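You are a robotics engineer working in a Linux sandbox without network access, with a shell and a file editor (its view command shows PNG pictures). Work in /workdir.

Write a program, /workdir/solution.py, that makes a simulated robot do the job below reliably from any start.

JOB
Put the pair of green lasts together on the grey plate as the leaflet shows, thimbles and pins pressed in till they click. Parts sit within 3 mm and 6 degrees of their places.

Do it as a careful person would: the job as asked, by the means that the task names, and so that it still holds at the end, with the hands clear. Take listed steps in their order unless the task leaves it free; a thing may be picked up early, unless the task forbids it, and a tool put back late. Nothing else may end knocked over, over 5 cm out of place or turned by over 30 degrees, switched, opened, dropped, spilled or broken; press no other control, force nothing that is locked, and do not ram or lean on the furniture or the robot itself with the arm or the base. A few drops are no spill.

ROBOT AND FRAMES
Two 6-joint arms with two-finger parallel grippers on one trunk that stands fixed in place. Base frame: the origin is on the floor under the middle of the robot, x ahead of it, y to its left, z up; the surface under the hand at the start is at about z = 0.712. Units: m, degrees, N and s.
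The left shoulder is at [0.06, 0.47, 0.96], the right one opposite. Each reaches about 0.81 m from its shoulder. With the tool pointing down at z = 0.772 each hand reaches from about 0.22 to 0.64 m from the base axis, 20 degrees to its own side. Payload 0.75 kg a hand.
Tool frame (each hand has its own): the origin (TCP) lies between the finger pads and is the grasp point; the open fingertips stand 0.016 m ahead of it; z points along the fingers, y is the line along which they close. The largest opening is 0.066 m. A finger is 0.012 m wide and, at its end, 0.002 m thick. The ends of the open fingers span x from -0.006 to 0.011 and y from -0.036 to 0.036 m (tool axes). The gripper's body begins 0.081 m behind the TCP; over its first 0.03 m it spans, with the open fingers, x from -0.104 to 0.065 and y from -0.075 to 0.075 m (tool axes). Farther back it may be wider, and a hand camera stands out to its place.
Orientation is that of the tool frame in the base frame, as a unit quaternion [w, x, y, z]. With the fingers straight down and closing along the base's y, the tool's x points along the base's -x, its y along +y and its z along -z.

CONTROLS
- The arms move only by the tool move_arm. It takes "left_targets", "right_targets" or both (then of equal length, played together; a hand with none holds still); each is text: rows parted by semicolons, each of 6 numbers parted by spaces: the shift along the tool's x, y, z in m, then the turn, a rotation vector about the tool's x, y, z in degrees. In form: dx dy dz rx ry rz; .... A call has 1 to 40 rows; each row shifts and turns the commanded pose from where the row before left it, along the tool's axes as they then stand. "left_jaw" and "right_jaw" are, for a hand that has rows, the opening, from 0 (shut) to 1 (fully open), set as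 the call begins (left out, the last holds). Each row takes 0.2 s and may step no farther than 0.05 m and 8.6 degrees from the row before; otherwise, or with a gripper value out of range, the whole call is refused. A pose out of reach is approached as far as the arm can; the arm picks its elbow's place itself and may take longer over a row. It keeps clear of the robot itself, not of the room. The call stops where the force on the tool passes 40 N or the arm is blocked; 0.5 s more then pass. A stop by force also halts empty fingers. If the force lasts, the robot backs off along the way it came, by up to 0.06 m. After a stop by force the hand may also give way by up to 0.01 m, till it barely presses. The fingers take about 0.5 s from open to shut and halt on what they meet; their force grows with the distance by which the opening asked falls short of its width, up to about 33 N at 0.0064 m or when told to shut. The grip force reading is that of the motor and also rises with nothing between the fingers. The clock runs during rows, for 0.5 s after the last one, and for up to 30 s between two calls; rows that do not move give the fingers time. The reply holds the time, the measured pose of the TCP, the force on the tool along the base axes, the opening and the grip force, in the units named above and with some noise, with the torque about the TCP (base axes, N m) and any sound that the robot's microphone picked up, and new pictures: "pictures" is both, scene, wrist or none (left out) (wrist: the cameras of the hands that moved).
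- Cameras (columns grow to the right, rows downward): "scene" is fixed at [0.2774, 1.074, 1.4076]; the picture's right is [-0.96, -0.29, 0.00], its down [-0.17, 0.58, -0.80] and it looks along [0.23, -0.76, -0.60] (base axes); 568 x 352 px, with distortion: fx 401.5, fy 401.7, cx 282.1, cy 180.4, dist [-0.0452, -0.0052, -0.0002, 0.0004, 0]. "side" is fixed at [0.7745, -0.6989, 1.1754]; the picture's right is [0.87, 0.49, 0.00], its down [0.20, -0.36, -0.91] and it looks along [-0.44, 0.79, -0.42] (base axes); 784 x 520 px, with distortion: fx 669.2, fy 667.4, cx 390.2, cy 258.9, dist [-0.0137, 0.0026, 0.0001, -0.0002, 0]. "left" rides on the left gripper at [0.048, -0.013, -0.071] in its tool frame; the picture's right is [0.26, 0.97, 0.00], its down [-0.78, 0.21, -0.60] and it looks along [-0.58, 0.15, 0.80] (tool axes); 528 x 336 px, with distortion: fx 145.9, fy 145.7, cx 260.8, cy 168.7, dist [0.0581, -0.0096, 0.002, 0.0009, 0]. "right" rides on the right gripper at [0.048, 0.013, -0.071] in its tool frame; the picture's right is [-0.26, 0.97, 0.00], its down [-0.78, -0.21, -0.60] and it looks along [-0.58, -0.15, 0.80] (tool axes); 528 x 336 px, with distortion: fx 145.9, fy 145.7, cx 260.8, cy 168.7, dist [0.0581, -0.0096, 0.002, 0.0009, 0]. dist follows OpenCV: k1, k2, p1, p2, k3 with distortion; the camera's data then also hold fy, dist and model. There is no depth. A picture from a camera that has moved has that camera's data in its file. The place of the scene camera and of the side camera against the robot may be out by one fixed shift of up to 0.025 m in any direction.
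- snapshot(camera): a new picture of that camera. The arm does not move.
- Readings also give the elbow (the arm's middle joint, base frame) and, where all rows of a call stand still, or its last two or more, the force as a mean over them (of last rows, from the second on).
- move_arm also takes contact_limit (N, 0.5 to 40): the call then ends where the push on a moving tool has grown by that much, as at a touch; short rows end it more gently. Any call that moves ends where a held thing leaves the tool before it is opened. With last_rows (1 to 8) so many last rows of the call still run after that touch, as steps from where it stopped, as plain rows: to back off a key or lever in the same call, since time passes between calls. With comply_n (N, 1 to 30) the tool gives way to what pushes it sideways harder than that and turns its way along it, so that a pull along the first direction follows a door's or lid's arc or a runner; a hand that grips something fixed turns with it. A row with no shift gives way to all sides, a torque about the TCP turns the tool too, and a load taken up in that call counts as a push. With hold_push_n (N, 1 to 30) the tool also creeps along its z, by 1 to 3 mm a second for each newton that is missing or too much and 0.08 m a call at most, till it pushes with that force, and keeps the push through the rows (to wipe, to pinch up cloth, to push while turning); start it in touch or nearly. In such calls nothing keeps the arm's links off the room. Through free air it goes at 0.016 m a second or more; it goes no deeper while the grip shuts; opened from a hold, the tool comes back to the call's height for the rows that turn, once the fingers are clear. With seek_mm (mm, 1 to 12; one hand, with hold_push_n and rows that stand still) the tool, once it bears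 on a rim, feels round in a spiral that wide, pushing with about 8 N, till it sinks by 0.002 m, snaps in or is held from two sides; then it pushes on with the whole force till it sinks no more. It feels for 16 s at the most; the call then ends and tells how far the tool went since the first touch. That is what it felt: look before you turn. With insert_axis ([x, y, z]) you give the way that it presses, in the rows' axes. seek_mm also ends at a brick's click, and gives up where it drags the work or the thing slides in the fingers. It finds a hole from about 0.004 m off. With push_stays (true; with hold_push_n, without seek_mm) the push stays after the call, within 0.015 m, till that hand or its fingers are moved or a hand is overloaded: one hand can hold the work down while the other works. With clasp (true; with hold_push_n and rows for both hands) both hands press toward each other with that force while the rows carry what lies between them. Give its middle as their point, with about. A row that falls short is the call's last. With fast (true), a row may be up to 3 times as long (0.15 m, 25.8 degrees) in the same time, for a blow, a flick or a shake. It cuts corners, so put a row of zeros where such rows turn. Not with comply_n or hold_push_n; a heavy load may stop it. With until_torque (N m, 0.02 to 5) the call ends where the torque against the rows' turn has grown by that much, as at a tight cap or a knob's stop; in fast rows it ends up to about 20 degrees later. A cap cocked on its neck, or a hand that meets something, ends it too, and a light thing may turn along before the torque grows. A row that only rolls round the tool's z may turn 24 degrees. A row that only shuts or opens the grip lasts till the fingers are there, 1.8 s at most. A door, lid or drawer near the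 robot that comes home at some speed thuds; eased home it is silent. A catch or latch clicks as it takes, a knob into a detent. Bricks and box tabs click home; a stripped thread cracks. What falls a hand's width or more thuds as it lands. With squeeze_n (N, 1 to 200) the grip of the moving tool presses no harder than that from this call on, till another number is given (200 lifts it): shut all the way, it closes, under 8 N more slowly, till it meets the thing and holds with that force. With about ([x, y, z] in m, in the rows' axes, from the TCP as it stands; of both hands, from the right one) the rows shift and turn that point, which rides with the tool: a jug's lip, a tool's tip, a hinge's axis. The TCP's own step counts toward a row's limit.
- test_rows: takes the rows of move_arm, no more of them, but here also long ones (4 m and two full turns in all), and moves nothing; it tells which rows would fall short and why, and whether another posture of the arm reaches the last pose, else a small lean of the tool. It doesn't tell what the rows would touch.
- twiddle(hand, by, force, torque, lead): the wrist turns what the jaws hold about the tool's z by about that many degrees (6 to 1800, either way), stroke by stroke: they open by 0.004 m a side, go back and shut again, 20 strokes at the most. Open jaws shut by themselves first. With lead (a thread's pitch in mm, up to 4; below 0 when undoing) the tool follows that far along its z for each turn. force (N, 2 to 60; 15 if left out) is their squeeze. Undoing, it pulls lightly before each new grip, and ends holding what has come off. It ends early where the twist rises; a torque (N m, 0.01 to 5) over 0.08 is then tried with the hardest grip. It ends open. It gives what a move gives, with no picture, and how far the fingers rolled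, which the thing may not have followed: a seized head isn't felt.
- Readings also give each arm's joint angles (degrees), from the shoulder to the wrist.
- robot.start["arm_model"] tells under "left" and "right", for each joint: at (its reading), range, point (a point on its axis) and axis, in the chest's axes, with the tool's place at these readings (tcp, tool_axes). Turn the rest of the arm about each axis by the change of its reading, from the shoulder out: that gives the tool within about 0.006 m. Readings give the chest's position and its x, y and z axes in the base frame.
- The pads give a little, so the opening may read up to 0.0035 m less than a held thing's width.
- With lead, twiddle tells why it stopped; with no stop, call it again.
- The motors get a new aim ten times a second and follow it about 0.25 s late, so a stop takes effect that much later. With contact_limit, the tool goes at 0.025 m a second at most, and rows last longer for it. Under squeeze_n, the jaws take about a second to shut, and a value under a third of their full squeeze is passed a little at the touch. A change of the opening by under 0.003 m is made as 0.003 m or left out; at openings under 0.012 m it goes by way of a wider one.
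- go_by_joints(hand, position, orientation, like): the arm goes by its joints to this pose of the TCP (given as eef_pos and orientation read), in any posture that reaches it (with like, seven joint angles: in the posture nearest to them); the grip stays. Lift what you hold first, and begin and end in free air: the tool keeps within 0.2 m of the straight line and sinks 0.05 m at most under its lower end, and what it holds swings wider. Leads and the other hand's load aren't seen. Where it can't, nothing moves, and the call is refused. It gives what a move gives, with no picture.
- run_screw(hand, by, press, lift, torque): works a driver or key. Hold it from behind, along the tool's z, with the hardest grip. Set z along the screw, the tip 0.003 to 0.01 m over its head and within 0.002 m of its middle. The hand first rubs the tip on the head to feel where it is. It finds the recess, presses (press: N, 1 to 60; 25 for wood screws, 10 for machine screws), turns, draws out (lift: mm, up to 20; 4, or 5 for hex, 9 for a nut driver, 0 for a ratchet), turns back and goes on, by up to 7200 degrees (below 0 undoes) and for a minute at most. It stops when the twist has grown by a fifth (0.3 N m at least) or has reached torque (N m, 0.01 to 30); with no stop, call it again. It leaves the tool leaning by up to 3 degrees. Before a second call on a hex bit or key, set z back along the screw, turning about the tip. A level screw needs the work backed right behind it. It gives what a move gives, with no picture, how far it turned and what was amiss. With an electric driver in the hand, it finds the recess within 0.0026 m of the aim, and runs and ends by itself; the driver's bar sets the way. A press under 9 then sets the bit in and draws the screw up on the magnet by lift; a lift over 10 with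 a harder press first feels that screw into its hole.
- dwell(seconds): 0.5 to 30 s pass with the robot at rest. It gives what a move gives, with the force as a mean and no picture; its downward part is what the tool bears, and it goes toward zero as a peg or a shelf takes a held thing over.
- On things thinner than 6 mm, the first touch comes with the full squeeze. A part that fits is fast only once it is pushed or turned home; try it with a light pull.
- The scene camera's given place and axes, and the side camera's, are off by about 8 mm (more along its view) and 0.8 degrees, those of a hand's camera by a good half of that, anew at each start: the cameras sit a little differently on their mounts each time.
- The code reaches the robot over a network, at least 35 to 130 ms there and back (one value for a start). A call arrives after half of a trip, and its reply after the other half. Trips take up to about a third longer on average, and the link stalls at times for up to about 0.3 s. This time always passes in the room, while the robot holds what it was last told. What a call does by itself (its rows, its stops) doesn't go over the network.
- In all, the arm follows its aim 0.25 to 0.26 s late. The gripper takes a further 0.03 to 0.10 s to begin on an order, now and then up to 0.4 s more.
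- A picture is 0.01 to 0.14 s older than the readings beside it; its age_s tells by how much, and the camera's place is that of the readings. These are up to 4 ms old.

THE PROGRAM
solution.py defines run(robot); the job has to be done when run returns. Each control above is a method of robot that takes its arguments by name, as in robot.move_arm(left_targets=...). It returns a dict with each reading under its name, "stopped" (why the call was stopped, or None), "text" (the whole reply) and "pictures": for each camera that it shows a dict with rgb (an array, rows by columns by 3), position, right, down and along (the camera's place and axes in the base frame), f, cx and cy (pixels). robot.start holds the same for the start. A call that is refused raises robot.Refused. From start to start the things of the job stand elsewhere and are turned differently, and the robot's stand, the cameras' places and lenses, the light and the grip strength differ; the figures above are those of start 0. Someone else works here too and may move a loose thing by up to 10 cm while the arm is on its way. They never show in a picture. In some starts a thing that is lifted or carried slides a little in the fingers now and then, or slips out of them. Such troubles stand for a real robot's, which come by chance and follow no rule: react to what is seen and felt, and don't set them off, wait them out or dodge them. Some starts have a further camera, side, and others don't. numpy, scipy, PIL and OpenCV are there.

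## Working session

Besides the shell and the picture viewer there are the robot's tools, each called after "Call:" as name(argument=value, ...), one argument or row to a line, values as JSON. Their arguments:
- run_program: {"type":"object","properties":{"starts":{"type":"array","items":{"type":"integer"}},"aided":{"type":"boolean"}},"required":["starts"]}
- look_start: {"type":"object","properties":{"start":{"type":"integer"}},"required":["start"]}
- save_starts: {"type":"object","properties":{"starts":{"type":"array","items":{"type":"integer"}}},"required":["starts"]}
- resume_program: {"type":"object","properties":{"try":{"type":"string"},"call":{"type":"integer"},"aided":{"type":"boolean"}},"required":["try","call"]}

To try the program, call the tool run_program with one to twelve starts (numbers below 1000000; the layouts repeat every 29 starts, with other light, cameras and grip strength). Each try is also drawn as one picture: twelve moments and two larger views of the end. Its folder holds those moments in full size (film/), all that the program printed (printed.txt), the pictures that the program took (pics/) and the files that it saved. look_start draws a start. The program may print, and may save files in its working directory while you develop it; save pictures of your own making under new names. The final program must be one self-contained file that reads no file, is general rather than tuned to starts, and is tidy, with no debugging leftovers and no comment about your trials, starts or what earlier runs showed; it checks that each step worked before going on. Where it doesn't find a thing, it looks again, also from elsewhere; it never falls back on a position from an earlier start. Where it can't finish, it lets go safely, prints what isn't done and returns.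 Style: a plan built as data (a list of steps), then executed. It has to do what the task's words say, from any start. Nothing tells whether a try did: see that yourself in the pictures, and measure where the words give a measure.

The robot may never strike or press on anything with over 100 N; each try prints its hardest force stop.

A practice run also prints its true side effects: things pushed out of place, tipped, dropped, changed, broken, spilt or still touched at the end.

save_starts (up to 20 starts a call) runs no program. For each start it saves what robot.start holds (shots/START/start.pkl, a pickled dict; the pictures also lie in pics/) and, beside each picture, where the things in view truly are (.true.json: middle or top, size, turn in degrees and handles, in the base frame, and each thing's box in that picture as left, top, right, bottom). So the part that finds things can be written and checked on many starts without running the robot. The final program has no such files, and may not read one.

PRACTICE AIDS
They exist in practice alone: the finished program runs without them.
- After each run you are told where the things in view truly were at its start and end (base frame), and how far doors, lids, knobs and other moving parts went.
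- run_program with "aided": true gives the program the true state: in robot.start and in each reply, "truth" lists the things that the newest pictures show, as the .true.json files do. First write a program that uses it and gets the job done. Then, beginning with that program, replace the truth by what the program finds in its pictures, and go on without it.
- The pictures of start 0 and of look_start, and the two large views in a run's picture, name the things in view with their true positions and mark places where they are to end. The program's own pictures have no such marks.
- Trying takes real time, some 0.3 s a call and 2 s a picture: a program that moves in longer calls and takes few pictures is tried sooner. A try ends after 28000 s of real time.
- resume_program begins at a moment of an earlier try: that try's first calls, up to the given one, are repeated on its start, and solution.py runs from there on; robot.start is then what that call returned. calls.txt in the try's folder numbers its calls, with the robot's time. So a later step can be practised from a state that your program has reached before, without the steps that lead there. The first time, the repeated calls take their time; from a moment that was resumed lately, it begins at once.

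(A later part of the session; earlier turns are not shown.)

```bash
cd /workdir && cat src/80_work.py
```

```text
# ---------------------------------------------------------------- picking and placing

# Where a part is tried, in mm from where its seat is seen, till it goes in.
TRIALS = [(0, 0), (0, 0), (0, 0), (1.2, 0), (-1.2, 0), (0, 1.2), (0, -1.2)]
HOVER = 4 * MM


def sees(bench, arm, thing, leeway=None, worth=0.0):
    fit = bench.look(arm, thing, leeway)[1]
    return fit is not None and fit.sound and fit.worth > worth


def about_pads(arm, mm, degrees):
    """The doubt of a held thing that may slide and turn about the place where the fingers touch it."""
    carried = lever(arm.held.pose.value[:3, 3] - arm.grasp.pad)
    return carried @ spread(mm, degrees) @ carried.T


def grips(arm):
    return max(arm.grasp.width - 7 * MM, 1.2 * MM) < arm.opening < arm.grasp.width + 4 * MM


def watch(bench, arm):
    """Makes sure that the held thing is still in the fingers, and learns how it may have slid."""
    play, seen = arm.grasp.play + 1, []
    for eye in (arm, bench.other(arm)):
        if not eye.parked:
            seen.append(any(sees(bench, eye, arm.held, about_pads(arm, [3 * k, 0.5, 3 * k], [play, 8 * k, play])) for k in (1, 2.5)))
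            require(grips(arm), f"the {arm.held.name} has left the fingers")
    return seen


def confirm(bench, arm, thing):
    """Makes sure that a thing lies under the fingers, and the way round it was thought to."""
    view, fit = bench.look(arm, thing, loose_doubt(3, 6))
    if fit is None or fit.worth < 0.6:
        mark, frame = likeliest([bench.around(view, thing)], thing.kind, [(0, thing.frame)])
        if mark > 0.58 and np.linalg.norm(step_to(thing.frame, frame)[3:]) > 1:
            thing.put(frame, loose_doubt(2, 3))
            thing.measured, fit = True, None
    require(fit is not None and fit.sound, f"the {thing.name} does not lie as it seemed to")


def take(bench, arm, thing, grasp, squeeze=200):
    """Closes the fingers on a thing."""
    kind, held, terrain = thing.kind, inverse(grasp.tool), bench.terrain(without=thing)
    planned = stance(arm.side, kind, thing.frame, grasp.tool, grasp.hand, terrain)[1]

    def goal(height):
        return shifted(kind.aligned(thing.frame, planned @ held) @ grasp.tool, UP * height)

    bench.travel(arm, goal(0.02), grasp.opening, descend=False)
    for height in (0.03, 5 * MM):
        require(sees(bench, arm, thing, loose_doubt(3, 6)), f"the {thing.name} is not where it was")
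        arm.approach(goal(height), grasp.pad)
    confirm(bench, arm, thing)
    if grasp.low and terrain.gaps(carry(goal(0), grasp.hand), terrain.near).min() < 5 * MM:
        arm.settle(goal(3.5 * MM), grasp.pad, 0.9 * MM, 1.5 * MM, 4)
        arm.glide(goal(-4 * MM), grasp.pad, LIGHT_TOUCH)
    else:
        arm.settle(goal(0), grasp.pad, 0.9 * MM, 0.8 * MM, 6)
    note("at grasp", arm, thing, arm.miss(goal(0), grasp.pad))
    arm.grasp, thing.origin = grasp, thing.frame
    arm.grip(min(grasp.width + 3 * MM, grasp.opening))
    arm.grip(0, squeeze)
    require(grips(arm), f"the fingers have missed the {thing.name}")
    thing.pose.loosen(spread([1.5, 1.5, 0.3], [1, 1, 4]))
    thing.attach(arm)
    thing.pose.observe(kind.aligned(held, thing.pose.value),
                       about_pads(arm, [20, 35 * grasp.width + 0.1, 20], [grasp.play, 30, grasp.play]))


def pick(bench, arm, thing, grasp):
    """Takes a thing and lifts it clear."""
    stood = thing.stands
    take(bench, arm, thing, grasp)
    sees(bench, arm, thing)
    if stood:
        require(arm.glide(shifted(arm.tool, UP * 0.02), grasp.pad, 28, 0.03, 4 * MM) < 5 * MM, f"the {thing.name} is stuck")
    arm.rise(0.02)
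    watch(bench, arm)
    note("lifted", arm, thing, step_to(thing.kind.aligned(inverse(grasp.tool), thing.pose.value), thing.pose.value))


class Delivery:
    """The way of a held thing into a seat."""

    def __init__(self, bench, arm, seat):
        self.bench, self.arm, self.seat, self.thing = bench, arm, seat, arm.held
        self.depth, self.aside = seat.entry - seat.release, seat.aside
        frame, terrain = shifted(seat.frame(bench), UP * seat.release), bench.terrain()
        for held in (inverse(self.thing.pose.value), arm.grasp.tool):
            value, self.planned = stance(arm.side, self.thing.kind, frame, held, arm.grasp.hand, terrain, self.depth + 0.02)
            if value < np.inf:
                break

    @property
    def tip(self):
        return carry(self.thing.pose.value, self.seat.tip)

    def goal(self, height):
        frame = self.thing.kind.aligned(self.seat.frame(self.bench) @ pose(self.aside), self.planned @ self.thing.pose.value)
        return shifted(frame @ inverse(self.thing.pose.value), UP * height)

    def miss(self, height):
        return self.arm.miss(self.goal(height), self.tip)

    def askew(self):
        """Whether the thing has turned so far in the fingers that the hand has to come anew."""
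        return np.linalg.norm(self.miss(0)[3:]) > 7 * DEG

    def come_near(self):
        self.bench.travel(self.arm, self.goal(self.seat.entry + 0.012), descend=False)
        for height in (0.012, HOVER + 2 * MM):
            watch(self.bench, self.arm)
            if self.askew():
                return
            self.arm.approach(self.goal(self.seat.entry + height), self.tip)

    def line_up(self, aside):
        """Hovers over the seat till the pictures agree; tells whether it came to that."""
        self.aside, height = aside, self.seat.entry + HOVER
        for _ in range(4):
            seen = watch(self.bench, self.arm)
            note(f"hover {np.array(seen, int)}", self.arm, self.thing, self.miss(height))
            if self.askew():
                return False
            off = np.hypot(*self.miss(height)[:2])
            self.arm.settle(self.goal(height), self.tip, 0.7 * MM, 2 * MM, 6)
            if off < 2 * MM:
                break
        return True

    def lower(self):
        """Lowers the thing and tells whether it went in; if not, it is lifted off again."""
        self.arm.glide(self.goal(self.seat.release - 0.5 * MM), self.tip, self.seat.force, self.depth - 2 * MM)
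        if self.seat.release:
            watch(self.bench, self.arm)
        miss = self.miss(self.seat.release)
        note("down", self.arm, self.thing, miss)
        if not self.depth or -miss[2] < max(3.5 * MM, self.depth - 5 * MM) and np.hypot(*miss[:2]) < 4 * MM:
            return True
        self.arm.rise(max(miss[2] + self.depth + HOVER, HOVER))
        return False


def place(bench, arm, seat):
    """Brings the held thing into a seat and lets it go. The other hand's camera helps with pins and after a miss."""
    thing, way = arm.held, None
    for count, trial in enumerate(TRIALS):
        if way is None or way.askew():
            way = Delivery(bench, arm, seat)
            way.come_near()
            if way.askew():
                continue
        if count or thing.stands and thing.kind is PIN:
            bench.assist(arm, carry(thing.frame, seat.tip) + UP * 5 * MM)
        if way.line_up(np.r_[trial, 0] * MM) and way.lower():
            thing.detach()
            arm.grip(min(arm.grasp.width + 8 * MM, arm.grasp.opening))
            return arm.rise(0.03)
    raise Setback(f"the {thing.name} does not go in")


def drag(bench, arm, thing, grasp, spot):
    """Draws a thing over the bench to a spot."""
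    take(bench, arm, thing, grasp, squeeze=9)
    with contextlib.suppress(Setback):
        arm.go_straight(spot @ inverse(thing.frame) @ arm.tool)
    thing.detach()
    thing.put(spot, loose_doubt(10, 20))
    thing.checked = False
    arm.grip(grasp.opening)
    arm.rise(0.02)


def measure(bench, thing, ways):
    """Looks at a thing that was just let go over its seat, from where the hand is and then in the given ways."""
    arm, fall = bench.worker, min(SEATS[thing.name].error(bench, thing)[2], 0)
    thing.pose.loosen(spread([1, 1, 1 - fall / MM / 2], MM / thing.kind.radius / DEG))
    thing.pose.value = shifted(thing.frame, UP * fall * 0.7)
    seen = [sees(bench, eye, thing, spread(3, 6)) for eye in (bench.other(arm), arm) if not eye.parked]
    for way in ways if any(seen) else CLOSE_VIEWS:
        if bench.aim_at(arm, thing.middle, 0.1 + thing.kind.radius, *way):
            seen.append(sees(bench, arm, thing, spread(3, 6), 0.56))
    note(f"measured {np.array(seen, int)}", arm, thing, SEATS[thing.name].error(bench, thing))
    require(any(seen[-2:]), f"the {thing.name} is not seen in its place")


def sits(bench, thing, limits, allowance=1.0):
    """Whether a thing is on its seat within limits: sideways and upward in mm, tilted and turned in degrees."""
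    seat = SEATS[thing.name]
    error = seat.error(bench, thing, seat.datum)
    off = np.hypot(*error[:2]) / MM, -error[2] / MM, np.hypot(*error[3:5]) / DEG, abs(error[5]) / DEG
    return bool((np.array(off) < np.array(limits) * allowance).all())


def trust_seat(bench, thing):
    """Takes in that a thing stands level on its seat."""
    thing.pose.loosen(spread([0, 0, 0.5], [0.5, 0.5, 0]))
    thing.pose.observe(nudged(thing.frame, SEATS[thing.name].error(bench, thing)), spread([3, 3, 0.1], [0.1, 0.1, 3]))


# ---------------------------------------------------------------- after a setback

def put_back(bench, arm):
    """Returns a thing that is still in the fingers to where it was taken from."""
    thing = arm.held
    if thing and grips(arm):
        racked = thing.kind.stands is not None and thing.origin[2, 2] > 0.9
        arm.rise(0.015)
        place(bench, arm, Seat([], thing.origin, tip=SEATS[thing.name].tip / MM, entry=18 * racked))


def open_hand(bench, arm):
    """Opens the fingers. What they held is reckoned to have dropped on its seat, on its old place, or between."""
    thing = arm.held
    if thing:
        thing.detach()
        below = shifted(thing.origin, (thing.frame - thing.origin)[:3, 3] * [1, 1, 0])
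        near = [frame for frame in (thing.origin, SEATS[thing.name].frame(bench)) if np.hypot(*(frame - below)[:2, 3]) < 0.025]
        thing.put((near + [below])[0], loose_doubt(10, 20))
        thing.checked, thing.fallen = False, True
    if not arm.parked:
        arm.grip(np.clip(arm.opening + 8 * MM, 0.02, WIDEST))


def recover(bench):
    """Empties the working hand and takes both arms to their resting poses."""
    arm = bench.worker
    for remedy, subject in [(put_back, arm), (open_hand, arm)] + [(Bench.park, bench.other(arm)), (Bench.park, arm)] * 2:
        try:
            remedy(bench, subject)
        except Setback as setback:
            print(f"While recovering: {setback}")
            say(f"!!!! recovering: {setback}")


# ---------------------------------------------------------------- the steps of the job

def fit(bench, thing, attempt):
    """Moves a part to its seat, or to a spot from which it can be taken there. Tells whether it now sits."""
    seat, askew, thing.measured = SEATS[thing.name], thing.measured, False
    if not askew:
        locate(bench, thing)
    if askew or not sits(bench, thing, seat.limits, 1.5):
        arm, grasp, target = choose(bench, thing, seat)
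        note(f"== {thing.name} cost {thing.cost:.1f} {'seat' if target is seat else 'relay'}", arm, thing)
        if grasp in GRASPS[thing.kind]:
            pick(bench, arm, thing, grasp)
            place(bench, arm, target)
        else:
            drag(bench, arm, thing, grasp, target.local)
        if target is not seat:
            return False
    final, thing.fallen = thing.kind not in (HEEL, *PRESSES), True
    measure(bench, thing, CLOSE_VIEWS * final)
    thing.seated = sits(bench, thing, seat.limits, 1.3 if attempt > 2 else 1)
    thing.measured = not thing.seated
    if thing.seated and final:
        trust_seat(bench, thing)
    return thing.seated


def tuck(bench, thing, attempt):
    """Draws the fingertips over the rim of a heel plate's pocket, both ways. Tells whether it then lies flush."""
    if not thing.seated and not fit(bench, thing, attempt):
        return False
    seat = SEATS[thing.name]

    def goal(height):
        return shifted(seat.frame(bench) @ touch.tool, UP * height)

    for touches in TUCKS:
        try:
            arm, touch, _ = choose_touch(bench, thing, seat.frame(bench), touches)
        except Setback:
            continue
        bench.travel(arm, goal(0.02), touch.opening)
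        thing.pose.loosen(spread(1, 3))
        bench.look(arm)
        arm.approach(goal(5 * MM), FINGERTIP)
        arm.settle(goal(4 * MM), FINGERTIP, MM, 1.5 * MM, 4)
        arm.glide(goal(-4 * MM), FINGERTIP, LIGHT_TOUCH)
        note("tuck", arm, thing, arm.miss(goal(0), FINGERTIP))
        with contextlib.suppress(Setback):
            arm.grip(touch.width, squeeze=8)
        note("tucked", arm, thing, arm.miss(goal(0), FINGERTIP))
        if arm.opening > touch.width + 2.5 * MM:
            arm.grip(arm.opening + 4 * MM)
        arm.rise(0.02)
    thing.seated = False
    measure(bench, thing, CLOSE_VIEWS)
    flush = sits(bench, thing, FLUSH, 1 + attempt // 2 * 0.7)
    thing.seated = flush or attempt % 2 == 0 and sits(bench, thing, seat.limits)
    thing.measured = not thing.seated
    if flush:
        trust_seat(bench, thing)
    return flush


def press(bench, thing, attempt):
    """Pushes a thimble or a pin home with the fingertips. Tells whether it has clicked."""
    seat = SEATS[thing.name]
    if not thing.seated and not fit(bench, thing, attempt):
        return False
    arm, touch, tool = choose_touch(bench, thing, seat.frame(bench), PRESSES[thing.kind])

    def goal(height):
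        top = shifted(thing.frame, UP * seat.error(bench, thing)[2]) @ touch.tool
        return pose(carry(top, FINGERTIP) - tool[:3, :3] @ FINGERTIP + UP * height, tool[:3, :3])

    def proud():
        return max(-seat.error(bench, thing)[2], 0)

    bench.travel(arm, goal(proud() + 0.015), touch.opening)
    seen = sees(bench, arm, thing, spread([2, 2, 6], 4))
    arm.approach(goal(proud() + 4 * MM), FINGERTIP)
    thing.seated = sees(bench, arm, thing) or seen
    require(thing.seated, f"the {thing.name} is not in its hole")
    arm.settle(goal(proud() + 3 * MM), FINGERTIP, 0.7 * MM, 1.5 * MM, 5)
    snaps = arm.snaps
    note("press", arm, thing, arm.miss(goal(0), FINGERTIP))
    with contextlib.suppress(Setback):
        arm.glide(goal(-6 * MM), FINGERTIP, 30, 0.06, 3 * MM)
    note(f"pressed {arm.snaps - snaps}", arm, thing, arm.miss(goal(0), FINGERTIP))
    left = -arm.miss(goal(0), FINGERTIP)[2]
    thing.pose.loosen(spread([0.5, 0.5, 1], 1))
    thing.pose.value = shifted(thing.frame, UP * (np.clip(left, 0, proud()) - proud()))
    arm.rise(0.025)
    if arm.snaps > snaps:
        trust_seat(bench, thing)
        return True
    measure(bench, thing, CLOSE_VIEWS)
    return attempt > 1 and sits(bench, thing, (2.5, 1.2, 5, 180))
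```

```bash
cd /workdir && for r in 021_start77 022_start86 023_start84 024_start78 025_start76 026_start83; do echo "#### $r"; cut -c1-230 runs/$r/notes.txt | head -50; done
```

```text
#### 021_start77
     inspect right block mark 0.75 at [ 202. -166.  713.]
 679 == right block cost 5.6 relay r op 65.8 F [1 1 2]  T [ 212 -161  727] y17 t0 est [ 208.9 -165.2  728.3] y16 t0
 693 at grasp       r op 55.6 F [ -6 -12  17] d 0.5 0.4 0.6 | -0.4 -0.4 -0.6  T [ 212 -161  727] y17 t0 est [ 209.8 -164.4  728.3] y16 t0
     inspect right block mark 0.78 at [ 269. -119.  713.]
 703 == right block cost 0.9 seat r op 66.0 F [0 1 3]  T [ 279 -117  727] y-7 t0 est [ 276.1 -121.3  728.3] y-8 t0
 718 at grasp       r op 57.1 F [ -6 -11  16] d -1.0 -0.8 0.5 | -0.2 0.2 0.3  T [ 279 -117  727] y-7 t0 est [ 275.5 -120.3  728.3] y-7 t0
 723 lifted         r op 44.2 F [ 3  4 -5] d 0.5 -0.6 -0.6 | 1.5 0.7 -0.5  T [ 279 -117  748] y-8 t0 est [ 275.8 -119.5  749.4] y-6 t2
 732 hover [1]      r op 44.2 F [ -5 -10   2] d -3.5 1.1 -0.5 | -0.2 -0.2 0.2  T [317  24 785] y-3 t1 est [314.7  21.4 785.4] y-1 t1
 739 hover [1]      r op 44.2 F [-3 -7  1] d 0.0 -0.6 0.2 | -0.3 -0.2 -0.5  T [313  26 784] y-2 t1 est [310.9  23.1 784.7] y-0 t1
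 744 down           r op 44.2 F [-2 -4 10] d -0.2 1.2 0.2 | 0.1 -0.1 -0.0  T [312  24 772] y-3 t0 est [311.   21.4 772.3] y-1 t1
 752 measured [1 1 1] r op 66.0 F [-7 -9  0] d -1.5 1.1 -0.9 | -0.6 2.7 3.5  T [313  24 771] y-3 t0 est [311.5  20.8 773.7] y-5 t3
saved 13 752
#### 022_start86
     inspect right block mark 0.78 at [ 444. -209.  712.]
 511 == right block cost 3.2 seat r op 65.3 F [2 1 3]  T [ 437 -204  727] y173 t0 est [ 436.8 -206.9  727.6] y174 t0
 524 at grasp       r op 58.0 F [-2 -1 14] d -0.1 -0.3 0.5 | 0.0 -0.3 0.9  T [ 437 -204  727] y173 t0 est [ 436.3 -206.1  727.7] y172 t0
 529 lifted         r op 43.5 F [ 8  5 -5] d 1.3 -0.3 -0.2 | -0.3 0.1 0.1  T [ 437 -204  748] y171 t1 est [ 436.6 -205.8  748. ] y171 t0
 538 hover [1]      r op 43.5 F [-1 -1  1] d -3.8 1.3 0.0 | 0.0 -0.2 0.3  T [518 -25 783] y0 t0 est [515.7 -25.6 784.1] y-0 t0
 541 hover [1]      r op 43.5 F [-5 -7  2] d 0.5 -0.4 0.7 | 0.7 0.0 0.2  T [514 -23 783] y0 t1 est [511.4 -23.7 783.6] y-0 t1
 552 down           r op 43.2 F [ 2  5 12] d -0.9 -0.7 -0.7 | 0.0 0.1 0.1  T [515 -23 771] y0 t0 est [512.8 -23.6 772.5] y0 t0
 560 measured [1 1 1] r op 66.0 F [11 12 -2] d -1.1 -0.8 -0.3 | -0.3 0.1 -1.0  T [515 -23 771] y0 t0 est [512.1 -23.4 772.1] y1 t1
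saved 13 560
#### 023_start84
     inspect left block mark 0.75 at [502. 157. 711.]
 521 == left block cost 7.9 relay l op 66.0 F [-2  1  2]  T [509 153 727] y15 t0 est [508.1 161.1 726.2] y16 t1
 535 at grasp       l op 57.2 F [-4  0  8] d -0.6 1.2 0.3 | 0.3 0.4 0.0  T [509 153 727] y15 t0 est [507.6 161.4 726.3] y17 t1
 540 lifted         l op 42.9 F [ 4 -4 -6] d 1.4 -0.2 1.0 | 2.1 0.3 -1.2  T [511 155 747] y17 t1 est [510.2 163.3 746. ] y19 t0
 547 hover [1]      l op 42.9 F [-2  3  2] d -0.3 1.3 -1.1 | 0.1 0.1 0.3  T [470  90 734] y-2 t1 est [471.5  97.5 732.5] y-0 t0
 554 down           l op 42.9 F [-3  4  3] d -0.3 0.6 1.0 | -0.1 -0.2 0.4  T [470  90 728] y-2 t0 est [471.5  98.2 726.4] y-0 t0
     inspect left block mark 0.76 at [463.  96. 711.]
!!!! there is no way to move the left block
     inspect left block mark 0.76 at [463.  96. 711.]
!!!! there is no way to move the left block
     inspect left block mark 0.76 at [463.  96. 711.]
!!!! there is no way to move the left block
     inspect left block mark 0.76 at [463.  96. 711.]
!!!! there is no way to move the left block
     inspect left block mark 0.76 at [463.  96. 711.]
!!!! there is no way to move the left block
     inspect left block mark 0.76 at [463.  96. 711.]
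!!!! there is no way to move the left block
     inspect left block mark 0.76 at [463.  96. 711.]
!!!! there is no way to move the left block
     inspect left block mark 0.75 at [463.  96. 711.]
!!!! there is no way to move the left block
#### 024_start78
 295 tuck           r op 44.4 F [-7 -9  2] d -2.5 -2.7 -0.6 | -0.1 0.2 -0.1  T [404 -26 730] y2 t3 est [400.5 -33.7 728.2] y2 t4
 296 tucked         r op 31.1 F [-3 -4 10] d -1.2 -3.6 -0.3 | 0.1 0.2 -0.4  T [405 -25 729] y0 t3 est [400.5 -33.7 728.2] y2 t4
 316 tuck           r op 52.2 F [ -8 -10   2] d -2.9 -3.8 -1.4 | -0.2 0.2 -0.0  T [405 -25 729] y0 t3 est [401.1 -34.  728.7] y-2 t2
 317 tucked         r op 34.0 F [1 3 2] d -3.6 -5.3 -1.4 | -0.4 0.5 0.0  T [404 -23 728] y1 t0 est [401.1 -34.  728.7] y-2 t2
 324 measured [1 1 1] r op 66.0 F [-2 -3  2] d -0.7 -0.9 0.1 | 2.3 -1.0 -1.4  T [404 -23 728] y1 t0 est [400.4 -31.2 728. ] y1 t2
saved 5 324
#### 025_start76
     inspect left thimble mark 0.46 at [576. 246. 719.]
     inspect left thimble mark 0.49 at [581. 249. 719.]
     inspect left thimble mark 0.52 at [585. 249. 719.]
     inspect left thimble mark 0.59 at [448. 338. 719.]
     inspect left thimble mark 0.57 at [447. 340. 719.]
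 344 == left thimble cost 2.8 seat l op 65.8 F [1 1 3]  T [ 341 -358  719] y-91 t86 est [446.9 339.6 718.7] y169 t85
!!!! the left thimble is not where it was
     inspect left thimble mark 0.49 at [450. 341. 719.]
     inspect left thimble mark 0.49 at [420. 324. 719.]
     inspect left thimble mark 0.53 at [600. 321. 719.]
     inspect left thimble mark 0.53 at [599. 312. 719.]
 381 ** heard None stopped stopped in row 3 (left hand): the force on the tool passed its limit at 48 N (the readings are from after the stop); the commanded pose is now the measured one
!!!! the left arm was stopped: stopped in row 3 (left hand): the force on the tool passed its limit at 48 N (the readings are from after the stop); the commanded pose is now the measured one
 388 ** heard None stopped stopped in row 3 (left hand): the force on the tool passed its limit at 47 N (the readings are from after the stop); the commanded pose is now the measured one
!!!! the left arm was stopped: stopped in row 3 (left hand): the force on the tool passed its limit at 47 N (the readings are from after the stop); the commanded pose is now the measured one
 395 ** heard None stopped stopped in row 3 (left hand): the force on the tool passed its limit at 48 N (the readings are from after the stop); the commanded pose is now the measured one
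!!!! the left arm was stopped: stopped in row 3 (left hand): the force on the tool passed its limit at 48 N (the readings are from after the stop); the commanded pose is now the measured one
 402 ** heard None stopped stopped in row 3 (left hand): the force on the tool passed its limit at 48 N (the readings are from after the stop); the commanded pose is now the measured one
!!!! the left arm was stopped: stopped in row 3 (left hand): the force on the tool passed its limit at 48 N (the readings are from after the stop); the commanded pose is now the measured one
 409 ** heard None stopped stopped in row 3 (left hand): the force on the tool passed its limit at 49 N (the readings are from after the stop); the commanded pose is now the measured one
!!!! the left arm was stopped: stopped in row 3 (left hand): the force on the tool passed its limit at 49 N (the readings are from after the stop); the commanded pose is now the measured one
 416 ** heard None stopped stopped in row 3 (left hand): the force on the tool passed its limit at 47 N (the readings are from after the stop); the commanded pose is now the measured one
!!!! the left arm was stopped: stopped in row 3 (left hand): the force on the tool passed its limit at 47 N (the readings are from after the stop); the commanded pose is now the measured one
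 423 ** heard None stopped stopped in row 3 (left hand): the force on the tool passed its limit at 49 N (the readings are from after the stop); the commanded pose is now the measured one
!!!! the left arm was stopped: stopped in row 3 (left hand): the force on the tool passed its limit at 49 N (the readings are from after the stop); the commanded pose is now the measured one
 430 ** heard None stopped stopped in row 3 (left hand): the force on the tool passed its limit at 50 N (the readings are from after the stop); the commanded pose is now the measured one
!!!! the left arm was stopped: stopped in row 3 (left hand): the force on the tool passed its limit at 50 N (the readings are from after the stop); the commanded pose is now the measured one
#### 026_start83
     inspect right thimble mark 0.75 at [ 549. -113.  719.]
 361 == right thimble cost 4.1 relay r op 66.0 F [2 1 3]  T [ 555 -113  719] y146 t86 est [ 548.7 -113.2  718.7] y47 t85
 373 at grasp       r op 22.4 F [-6 -4  2] d -0.3 0.1 0.2 | 0.4 -0.4 0.3  T [ 555 -113  719] y146 t86 est [ 548.5 -114.5  718.7] y50 t85
 378 lifted         r op 9.8 F [ 9  6 -4] d 0.3 0.1 -0.1 | -0.0 0.4 -0.0  T [ 555 -114  738] y147 t86 est [ 547.4 -115.9  737.6] y48 t86
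 387 hover [1]      r op 9.7 F [-6 -6  3] d 0.1 0.1 -2.2 | 0.1 -0.1 0.4  T [383 -59 725] y-81 t85 est [375.4 -60.9 724.9] y-180 t85
 398 down           r op 9.7 F [-4 -6  6] d -0.5 -0.8 -0.1 | -0.1 -0.0 -0.1  T [383 -58 719] y-83 t86 est [376.1 -59.9 718.8] y179 t85
     inspect right thimble mark 0.75 at [374. -58. 719.]
 406 == right thimble cost 0.3 seat r op 65.6 F [0 0 2]  T [383 -57 719] y-82 t86 est [374.2 -58.4 719.1] y178 t85
 418 at grasp       r op 22.2 F [-1 -5  2] d -0.0 0.8 -0.1 | -0.1 -0.4 0.3  T [383 -57 719] y-82 t86 est [374.3 -57.5 719.1] y179 t85
 423 lifted         r op 9.7 F [ 3  6 -4] d 0.2 0.1 -0.5 | 0.1 0.2 0.1  T [381 -56 739] y-82 t86 est [372.1 -57.  738.7] y179 t85
 431 hover [1]      r op 9.7 F [-3 -6  3] d -0.1 0.6 -1.9 | 0.0 -0.1 0.0  T [415  26 807] y177 t1 est [406.8  25.5 809.1] y20 t0
 439 down           r op 9.7 F [-2 -6  3] d -0.5 0.3 0.3 | -0.0 -0.1 0.2  T [415  27 793] y177 t1 est [407.4  26.2 794.6] y20 t0
 442 measured [1]   r op 19.7 F [ 3  6 -5] d -0.3 0.4 -2.6 | 0.2 0.8 -0.0  T [415  27 775] y168 t0 est [407.   26.4 777. ] y20 t1
saved 10 442
```

```bash
cd /workdir && cat dev/note.py dev/rec.py dev/show.py; cat tmp/calls.py; cat tmp/tr.py
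```

```text
TRUE = {'heel plate': 'heel plate', 'body': 'last body', 'thimble': 'steel thimble', 'block': 'instep block', 'pin': 'brass pin', 'tie': 'pair tie', 'plate': 'pairing plate', 'rack': 'pin rack', 'rest': 'tie rest'}
def truth_of(robot, thing):
    key = next(v for k, v in TRUE.items() if thing.name.endswith(k))
    T = [t for t in (robot.truth or []) if t['name'].endswith(key) and 'centre' in t]
    return min(T, key=lambda t: np.linalg.norm(t['centre'] - thing.middle)) if T else None
NOTES = open('notes.txt', 'w')
def say(s, loud=False):
    NOTES.write(s + '\n'); NOTES.flush()
    if loud: print(s, flush=True)
def note(what, arm, thing, step=None):
    r = arm.reply; s = f"{arm.robot.n:4d} {what:14s} {arm.side[0]} op {arm.opening/MM:.1f} F {np.round(r[arm.side+'_ft_force']).astype(int)}"
    if step is not None: s += ' d ' + ' '.join(f'{v:.1f}' for v in step[:3]/MM) + ' | ' + ' '.join(f'{v:.1f}' for v in step[3:]/DEG)
    t = truth_of(arm.robot, thing)
    if t: s += f"  T {np.round(np.array(t['centre'])/MM).astype(int)} y{t['yaw']:.0f} t{t['tilt']} est {np.round(thing.middle/MM,1)} y{heading(thing.frame[:,0]):.0f} t{angle(thing.frame[:3,2],UP):.0f}"
    if r.get('heard'): s += ' ' + str(r['heard']).upper()
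    say(s)
def save(bench, name):
    arms = bench.arms.values(); robot = next(iter(arms)).robot
    state = dict(n=robot.n, doubt=bench.belief.doubt, values=[e.value for e in bench.belief.estimates], cleared=bench.cleared, worker=bench.worker.side,
                 arms={a.side: dict(joints=a.joints, aim=a.aim, push=a.push, extra_lag=a.extra_lag, tints=a.tints, opening=a.opening, parked=a.parked, reply={k: v for k, v in a.reply.items() if k != 'pictures'}) for a in arms},
                 things={n: dict(slot=t.pose.slot.start // 6, known=t.known, checked=t.checked, seated=t.seated, fallen=t.fallen) for n, t in bench.things.items()},
                 start={k: v for k, v in robot.start.items()})
    pickle.dump(state, open(f'state_{name}.pkl', 'wb'))
    say(f'saved {name} {robot.n}')
def restore(robot, state):
    robot.start = state['start']; bench = Bench(robot); bench.belief.doubt = state['doubt'].copy(); bench.cleared = state['cleared']
    for e, v in zip(bench.belief.estimates, state['values']): e.value = v
    bench.worker = bench.arms[state.get('worker') or state.get('active') or 'left']
    for a in bench.arms.values(): a.parked = a is not bench.worker
    for side, d in state['arms'].items(): bench.arms[side].__dict__.update(d)
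    for n, d in state['things'].items():
        t = bench.things[n]; t.pose = bench.belief.estimates[d['slot']]; t.known, t.checked, t.seated = d['known'], d['checked'], d['seated']; t.fallen = d.get('fallen', False)
    robot.n = state['n']
    return bench
FITS = open('fits.pkl', 'wb'); _best_fit, _sight, NOW = best_fit, Bench.sight, []
def best_fit(view, mesh, guess, doubt, hints=()):
    fit = _best_fit(view, mesh, guess, doubt, hints)
    if NOW:
        b, arm, thing = NOW[-1]; tint = np.mean(arm.tints or [np.ones(3)], 0)
        pickle.dump(dict(n=arm.robot.n, side=arm.side, name=thing.name, held=bool(thing.holder), guess=guess, doubt=doubt, camera=view.camera, tool=arm.tool, opening=arm.opening, balance=tint.mean() / tint,
                         other=None if b.other(arm).parked else (b.other(arm).tool, b.other(arm).opening), frames={k: t.frame for k, t in b.things.items() if t.known}, frame=fit.frame, after=fit.doubt, worth=fit.worth, surprise=fit.surprise, count=fit.count, sound=fit.sound), FITS); FITS.flush()
    return fit
def sight(self, view, arm, thing, *a, **k):
    NOW.append((self, arm, thing))
    try: return _sight(self, view, arm, thing, *a, **k)
    finally: NOW.pop()
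Bench.sight = sight
import pickle, time, os, traceback, sys
np.set_printoptions(precision=2, suppress=True, linewidth=200)
class Recorder:
    def __init__(s, robot):
        s.robot, s.start, s.Refused, s.log = robot, robot.start, robot.Refused, []
        s.f = open('log.pkl', 'wb'); pickle.dump(('start', {}, robot.start), s.f); s.n = 0; s.truth = robot.start.get('truth')
    def __getattr__(s, name):
        if name.startswith('__'): raise AttributeError(name)
        def call(**kw):
            r = getattr(s.robot, name)(**kw); s.n += 1; r['n'] = s.n
            pickle.dump((name, kw, r), s.f); s.f.flush(); s.truth = r.get('truth') or s.truth
            if r.get('heard') or r.get('stopped'): say(f"{s.n:4d} ** heard {r.get('heard')} stopped {r.get('stopped')}")
            return r
        return call
# show.py RUN NAME N0 N1 [bare]
exec(open('/workdir/dev/lib.py').read())
run,name,a,b=sys.argv[1:5]; R=replies(run); F={}
for f in fits(run):
    if name in f['name'] and int(a)<=f['n']<=int(b): F.setdefault((f['n'],f['name']),[]).append(f)
F=[v[2] if len(v)>2 else v[0] for v in F.values()]
if len(F)>12: F=[F[i] for i in np.linspace(0,len(F)-1,12).astype(int)]
grid([crop(R,f,size=380,bare='bare' in sys.argv) for f in F],4)
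# calls.py RUN a b : per-call opening, grip force, z, force
exec(open('/workdir/dev/lib.py').read())
run=sys.argv[1]; L=load(run)
for a,b in zip(sys.argv[2::2],sys.argv[3::2]):
  for name,kw,r in L[1:]:
    if int(a)<=r['n']<=int(b):
        s='left' if 'left_targets' in kw or kw.get('hand')=='left' else 'right'
        print(r['n'],s[0],f"t {r['time']:.1f} rows {kw.get(s+'_targets','').count(';')+1} jaw {kw.get(s+'_jaw',np.nan)*66:.1f} op {r[s+'_opening']*1e3:.1f} g {r[s+'_grip_force']:.1f}",np.round(np.array(r[s+'_eef_pos'])*1e3,1),np.round(r[s+'_ft_force']).astype(int),'P' if kw.get('pictures') else '',r.get('heard') or '',(r.get('stopped') or '')[:50])
  print()
exec(open('/workdir/dev/lib.py').read())
run,name,a,b=sys.argv[1:5]
for nm,kw,r in load(run)[1:]:
    if int(a)<=r['n']<=int(b):
        s='left' if 'left_targets' in kw or kw.get('hand')=='left' else 'right'
        T=[t for t in (r.get('truth') or []) if name in t['name'] and 'centre' in t]
        print(r['n'],s[0],f"t {r['time']:.1f} op {r[s+'_opening']*1e3:.1f}",np.round(np.array(r[s+'_eef_pos'])*1e3),r.get('heard') or '',(r.get('stopped') or '')[:20],[(np.round(np.array(t['centre'])*1e3).astype(int).tolist(),t['yaw'],t['tilt']) for t in T])
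```

```bash
cd /workdir && python3 tmp/calls.py 025_start76 372 392 | cut -c1-170; cat dev/lib.py; cat tmp/pl.py
```

```text
372 l t 801.2 rows 1 jaw nan op 65.8 g 0.0 [606.5 356.1 827.9] [-9  2  0] P  
373 l t 806.5 rows 18 jaw 66.0 op 65.8 g 0.1 [574.3 393.7 823.9] [ 8  1 -3]   
374 l t 807.3 rows 1 jaw nan op 65.8 g 0.0 [574.3 393.6 823.8] [ 9  0 -3] P  
375 l t 816.0 rows 40 jaw 66.0 op 65.8 g 0.1 [533.1 391.5 832. ] [ 7  0 -3]   
376 l t 822.0 rows 27 jaw 66.0 op 65.8 g 0.0 [508.2 382.3 805.3] [1 1 3]   
377 l t 822.7 rows 1 jaw nan op 65.8 g 0.0 [508.2 382.3 805.2] [0 0 3] P  
378 l t 833.2 rows 34 jaw 66.0 op 65.8 g 0.2 [398.3 411.8 809.4] [1 0 3]   
379 l t 834.0 rows 1 jaw nan op 65.8 g 0.0 [398.3 411.8 809.4] [1 0 3] P  
380 l t 842.7 rows 40 jaw 66.0 op 65.8 g 0.0 [409.1 380.8 815.6] [0 0 2]   
381 l t 844.3 rows 3 jaw 66.0 op 65.8 g 0.1 [410.5 380.7 799.6] [ 2 -1  5]   stopped in row 3 (left hand): the force on the too
382 l t 845.5 rows 3 jaw 66.0 op 65.8 g 0.0 [409.1 381.1 799.8] [ 1 -1  1]   
383 l t 851.1 rows 25 jaw nan op 65.8 g 0.0 [ 278.4  359.4 1012. ] [ 6 -2  1]   
384 l t 851.9 rows 1 jaw nan op 65.8 g 0.1 [ 271.6  360.3 1001.7] [0 0 2]   
385 l t 856.2 rows 18 jaw 66.0 op 65.8 g 0.1 [396.8 413.  809.9] [ 0 -1  2]   
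386 l t 856.9 rows 1 jaw nan op 65.8 g 0.0 [396.8 413.  809.9] [ 1 -1  3] P  
387 l t 865.6 rows 40 jaw 66.0 op 65.8 g 0.0 [407.5 381.5 815.7] [-1 -1  1]   
388 l t 867.1 rows 3 jaw 66.0 op 65.8 g 0.7 [408.5 381.4 799.1] [0 0 7]   stopped in row 3 (left hand): the force on the too
389 l t 868.3 rows 3 jaw 66.0 op 65.6 g 0.0 [408.  381.4 799.2] [1 0 3]   
390 l t 874.1 rows 26 jaw nan op 65.8 g 0.0 [ 275.4  362.  1004.2] [ 5 -2  0]   
391 l t 874.9 rows 1 jaw nan op 65.8 g 0.1 [ 271.2  360.4 1001.2] [1 0 2]   
392 l t 879.2 rows 18 jaw 66.0 op 65.8 g 0.2 [396.7 412.7 809.4] [ 1 -1  3]   

import glob,sys,pickle,os,json,time,copy,itertools
for f in sorted(glob.glob('/workdir/src/[1-9]*.py')): exec(compile(open(f).read(),f,'exec'))
sys.path.insert(0,'/workdir/dev')
import data as D, base as B
from data import sheet, plot
np.set_printoptions(precision=2,suppress=True,linewidth=200)
def draw(view,lines,sc=2,box=None,gamma=1):
    im=cv2.resize((255*(np.clip(view.rgb,0,255)/255)**gamma).astype(np.uint8),None,fx=sc,fy=sc,interpolation=cv2.INTER_CUBIC)
    for l in lines:
        px=l.line.pixels if hasattr(l,'line') else l.pixels; w=getattr(l,'trust',np.ones(len(px)))
        for u,t in zip(px,w if len(w)==len(px) else np.zeros(len(px))): cv2.circle(im,tuple(((u+.5)*sc-.5).round().astype(int).tolist()),1 if sc>1.5 else 0,(255,0,255) if t>.5 else (0,160,255),-1)
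    if box is not None:
        x0,y0,x1,y1=[int(b*sc) for b in box]; im=im[max(y0,0):y1,max(x0,0):x1]
    return im
def gn(V,x,prior,state,idx,sigs,h=1e-5,verbose=True,wt=1.):
    """state(x,v)->(mesh,frame): frame in the world of v['view'].camera"""
    x=np.array(x,float); n=len(x)
    for sig in sigs:
        r0,Jp=prior(x); data=[]
        for v in V:
            mesh,T=state(x,v); view=v['view']; l=Outline(view,mesh,T,v.get('others',())); v['line']=l
            if 'keep' in v:
                m=v['keep'](carry(inverse(T),l.points))
                for a in('edges','share','points','cues','pixels','flow','across','rates'): setattr(l,a,getattr(l,a)[m])
            if len(l.cues)<6: v['rms']=v['w']=0; continue
            pos,st=l.peaks(view,np.ceil(2.5*sig+1)); I=np.array(idx(v)); J=[]
            for i in I:
                y=x.copy(); y[i]+=h; m2,T2=state(y,v); a,b=m2.points[l.edges[:,0]],m2.points[l.edges[:,1]]
                J.append(((carry(T2,a+(b-a)*l.share)-l.points)*l.rates[:,:3]).sum(1)/h)
            data.append((v,I,np.stack(J,1),pos,st))
        dx=np.zeros(n)
        for it in range(4):
            H=Jp.T@Jp; b=-Jp.T@r0
            for v,I,J,pos,st in data:
                mu,w=match(pos,st,J@dx[I],sig); ww=wt*w/sig**2
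                H[np.ix_(I,I)]+=J.T@(J*ww[:,None]); b[I]+=J.T@(ww*mu)
                e=mu-J@dx[I]; v['rms']=np.sqrt(np.sum(w*e**2)/(w.sum()+1e-9)); v['w']=w.mean(); v['line'].trust=w
            dx=np.linalg.solve(H,b)
        x+=dx
    if verbose: print('rms',round(np.mean([v['rms'] for v in V]),3),'w',round(np.mean([v['w'] for v in V]),3),flush=True)
    return x,np.sqrt(np.diag(np.linalg.inv(H)))
def capprior(x0,sg,reg=None):
    if reg is None: return lambda x:((x-x0)/sg,np.diag(1/sg))
    return lambda x:(np.r_[(x-x0)/sg,reg@x],np.r_[np.diag(1/sg),reg])
def things(s):
    T={}
    for f in glob.glob(f'/workdir/shots/{s%29}/pics/*.true.json'):
        for t in json.load(open(f))['things']:
            if 'centre' in t: T[t['name'],tuple(t['centre'])]=t
    return list(T.values())
def load(run):
    L=[]
    with open(f'/workdir/runs/{run}/log.pkl','rb') as f:
        try:
            while True: L.append(pickle.load(f))
        except EOFError: pass
    return L
class End(BaseException): pass
class Replay:
    class Refused(Exception): pass
    def __init__(s,run): s.L=load(run); s.start=s.L[0][2]; s.n=0; s.truth=s.start.get('truth')
    def __getattr__(s,name):
        if name.startswith('__'): raise AttributeError(name)
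        def call(**kw):
            pic=bool(kw.get('pictures'))
            if s.n+1>=len(s.L): raise End()
            if not pic and s.L[s.n+1][1].get('pictures'): return s.L[s.n][2]
            s.n+=1
            while pic and not s.L[s.n][1].get('pictures'):
                s.n+=1
                if s.n>=len(s.L): raise End()
            s.truth=s.L[s.n][2].get('truth') or s.truth
            return s.L[s.n][2]
        return call
KINDS={n:t.kind for n,t in [(n,type('T',(),{'kind':k})) for n,k in {**{'plate':PLATE,'rack':RACK,'tie':TIE,'rest':REST},**{f'{s} {n}':k for s in SIGN for n,k in (('body',BODY[s]),('block',BLOCK[s]),('heel plate',HEEL),('thimble',THIMBLE),('pin',PIN))}}.items()]}
def fits(run):
    F=[]
    with open(f'/workdir/runs/{run}/fits.pkl','rb') as f:
        try:
            while True: F.append(pickle.load(f))
        except EOFError: pass
    return F
def replies(run): return {r.get('n',i):r for i,(_,_,r) in enumerate(load(run))}
def view_of(R,f):
    v=View(R[f['n']]['pictures'][f['side']],f['camera'],f['balance']); mask_fingers(v,f['tool'],f['opening']); v.greenery=[carry(T,KINDS[k].mesh.points)[KINDS[k].mesh.triangles] for k,T in f['frames'].items() if k!=f['name'] and KINDS[k] in GREEN]; return v
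def screens_of(f): return [carry(T,KINDS[k].mesh.points)[KINDS[k].mesh.triangles] for k,T in f['frames'].items() if k!=f['name']]+([carry(f['other'][0],fingers_mesh(f['other'][1]).points)[fingers_mesh(f['other'][1]).triangles]] if f.get('other') else [])
def crop(R,f,frame=None,size=420,gamma=0.7,bare=False,half=None):
    v=view_of(R,f); k=KINDS[f['name']]; T=f['frame'] if frame is None else frame
    px=v.pixels(carry(T,k.mesh.points)); c=(px.min(0)+px.max(0))/2; h=half or max(np.ptp(px,axis=0).max()/2*1.35,22); sc=size/2/h
    M=np.array([[sc,0,size/2-sc*c[0]],[0,sc,size/2-sc*c[1]]])
    im=cv2.warpAffine((255*(np.clip(v.rgb,0,255)/255)**gamma).astype(np.uint8),M,(size,size),flags=cv2.INTER_CUBIC)
    if not bare:
        v.screens=screens_of(f); l=Outline(v,k.mesh,T)
        if len(l.cues):
            pl,st=l.peaks(v,3); _,w=match(pl,st,np.zeros(len(pl)),0.7)
            for u,t in zip(l.pixels,w): cv2.circle(im,tuple((M@np.r_[u,1]).round().astype(int).tolist()),2 if sc>3 else 1,(255,0,255) if t>.5 else (0,160,255),-1)
    cv2.putText(im,f"{f['n']} {f['name']} w{f['worth']:.2f} s{f['surprise']:.0f}",(4,14),0,0.45,(255,255,0),1)
    return im
def grid(ims,cols,path='/workdir/tmp/g.png'):
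    ims=list(ims); ims+=[ims[0]*0]*(-len(ims)%cols)
    cv2.imwrite(path,np.vstack([np.hstack(ims[i:i+cols]) for i in range(0,len(ims),cols)])[...,::-1])
exec(open('/workdir/dev/lib.py').read())
class Fake:
    def __init__(s): s.start=pickle.load(open('/workdir/shots/0/start.pkl','rb'))
def setup(s):
    b=Bench(Fake()); T=things(s); g=lambda n:sorted([t for t in T if t['name']==n],key=lambda t:-t['centre'][1])
    for a in b.arms.values(): a.joints=joints_for(a.side,a.home); a.parked=True
    def put(name,t,dyaw=0):
        th=b.things[name]; f=flat(0,0,t['yaw']+dyaw)@(th.kind.lies if th.kind.stands is None else th.kind.stands); m=carry(f,th.kind.middle); th.put(shifted(f,np.r_[np.array(t['centre'][:2])-m[:2],0]),spread(1,1)); b.clear(th)
    put('plate',g('pairing plate')[0],90); put('tie',g('pair tie')[0]); b.things['rest'].put(b.things['tie'].frame@inverse(TIE.stands),spread(1,1))
    P=g('brass pin'); c=np.mean([p['centre'] for p in P],0); put('rack',dict(centre=c,yaw=heading(np.array(P[0]['centre'])-P[1]['centre'])))
    for k,side in enumerate(SIGN):
        put(side+' body',g(side+' last body')[0]); put(side+' block',g(side+' instep block')[0]); put(side+' heel plate',g('heel plate')[k]); put(side+' thimble',g('steel thimble')[k],180*(s//29%2)); put(side+' pin',P[k])
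    return b
def helper(b,arm,g,th,seat):
    tool=stance(arm.side,th.kind,shifted(seat.frame(b),UP*seat.release),g.tool,g.hand,b.terrain(without=th),seat.entry-seat.release+0.02)[1]
    arm.joints=joints_for(arm.side,shifted(tool,UP*(seat.entry-seat.release+0.006)),0); arm.opening=g.width; out=[]
    if arm.joints is None: arm.joints=joints_for(arm.side,arm.home); return '?'
    b.drive=lambda h,t,o:out.append(t); known=th.known; th.known=False
    target=carry(seat.frame(b),seat.tip)+UP*(seat.entry+0.011); t0=time.time(); b.assist(arm,target); th.known=known
    y=arm.tool[:3,1]; arm.joints=joints_for(arm.side,arm.home)
    if not out: return 'NONE'
    z=out[0][:3,2]; return f'{np.linalg.norm(carry(out[0],b.other(arm).mount.value[:3,3])-target)*100:.0f}/{angle(z,-UP):.0f}/{abs(z@y):.1f}'
if __name__=='__main__':
  for s in map(int,sys.argv[1:]):
    try: b=setup(s)
    except Exception as e: print(s,'no data',e); continue
    o=[]; H=[]; t0=time.time()
    for name in [f'{h} {n}' for n in('heel plate','body','thimble','block','pin') for h in SIGN]+['tie']:
        th=b.things[name]; w=''
        try:
          for leg in range(3):
            arm,g,seat=choose(b,th,SEATS[name]); w+='DRAG'*(g not in GRASPS[th.kind]); w+=f'{arm.side[0].upper()}{th.cost:.1f}'; th.put(seat.frame(b),spread(1,1))
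            if seat is SEATS[name]: break
            w+='>'
          h=helper(b,arm,g,th,seat)
          if th.kind is PIN and h in('NONE','?'): H.append(name[0]+name.split()[-1][:2]+':'+h)
          for touches in TUCKS*(th.kind is HEEL)+([PRESSES[th.kind]] if th.kind in PRESSES else []):
            try: a,t,_=choose_touch(b,th,th.frame,touches); w+=f' touch{angle(t.tool[:3,2],-UP):.0f}'*bool(angle(t.tool[:3,2],-UP)>15)
            except Setback: w+=' FAILtouch'
        except Setback:
          ter=b.terrain(without=th); ch=list(itertools.product(SIGN,GRASPS[th.kind])); S=SEATS[name]
          st=ways(th.kind,th.frame,ter,ch); en=ways(th.kind,shifted(S.frame(b),UP*S.release),ter,ch)
          w+=f'FAIL(at {th.middle[:2]} yaw {heading(th.frame[:,2 if th.kind is THIMBLE else 0]):.0f} starts {len(st)} ends {len(en)})'; th.put(SEATS[name].frame(b),spread(1,1))
        if 'F' in w or '>' in w or 't' in w or getattr(th,'cost',0)>3.5: o.append(name[0]+name.split()[-1][:2]+' '+w)
    print(s,f'{time.time()-t0:.0f}s',' '.join(o),'|',' '.join(H),flush=True)
```

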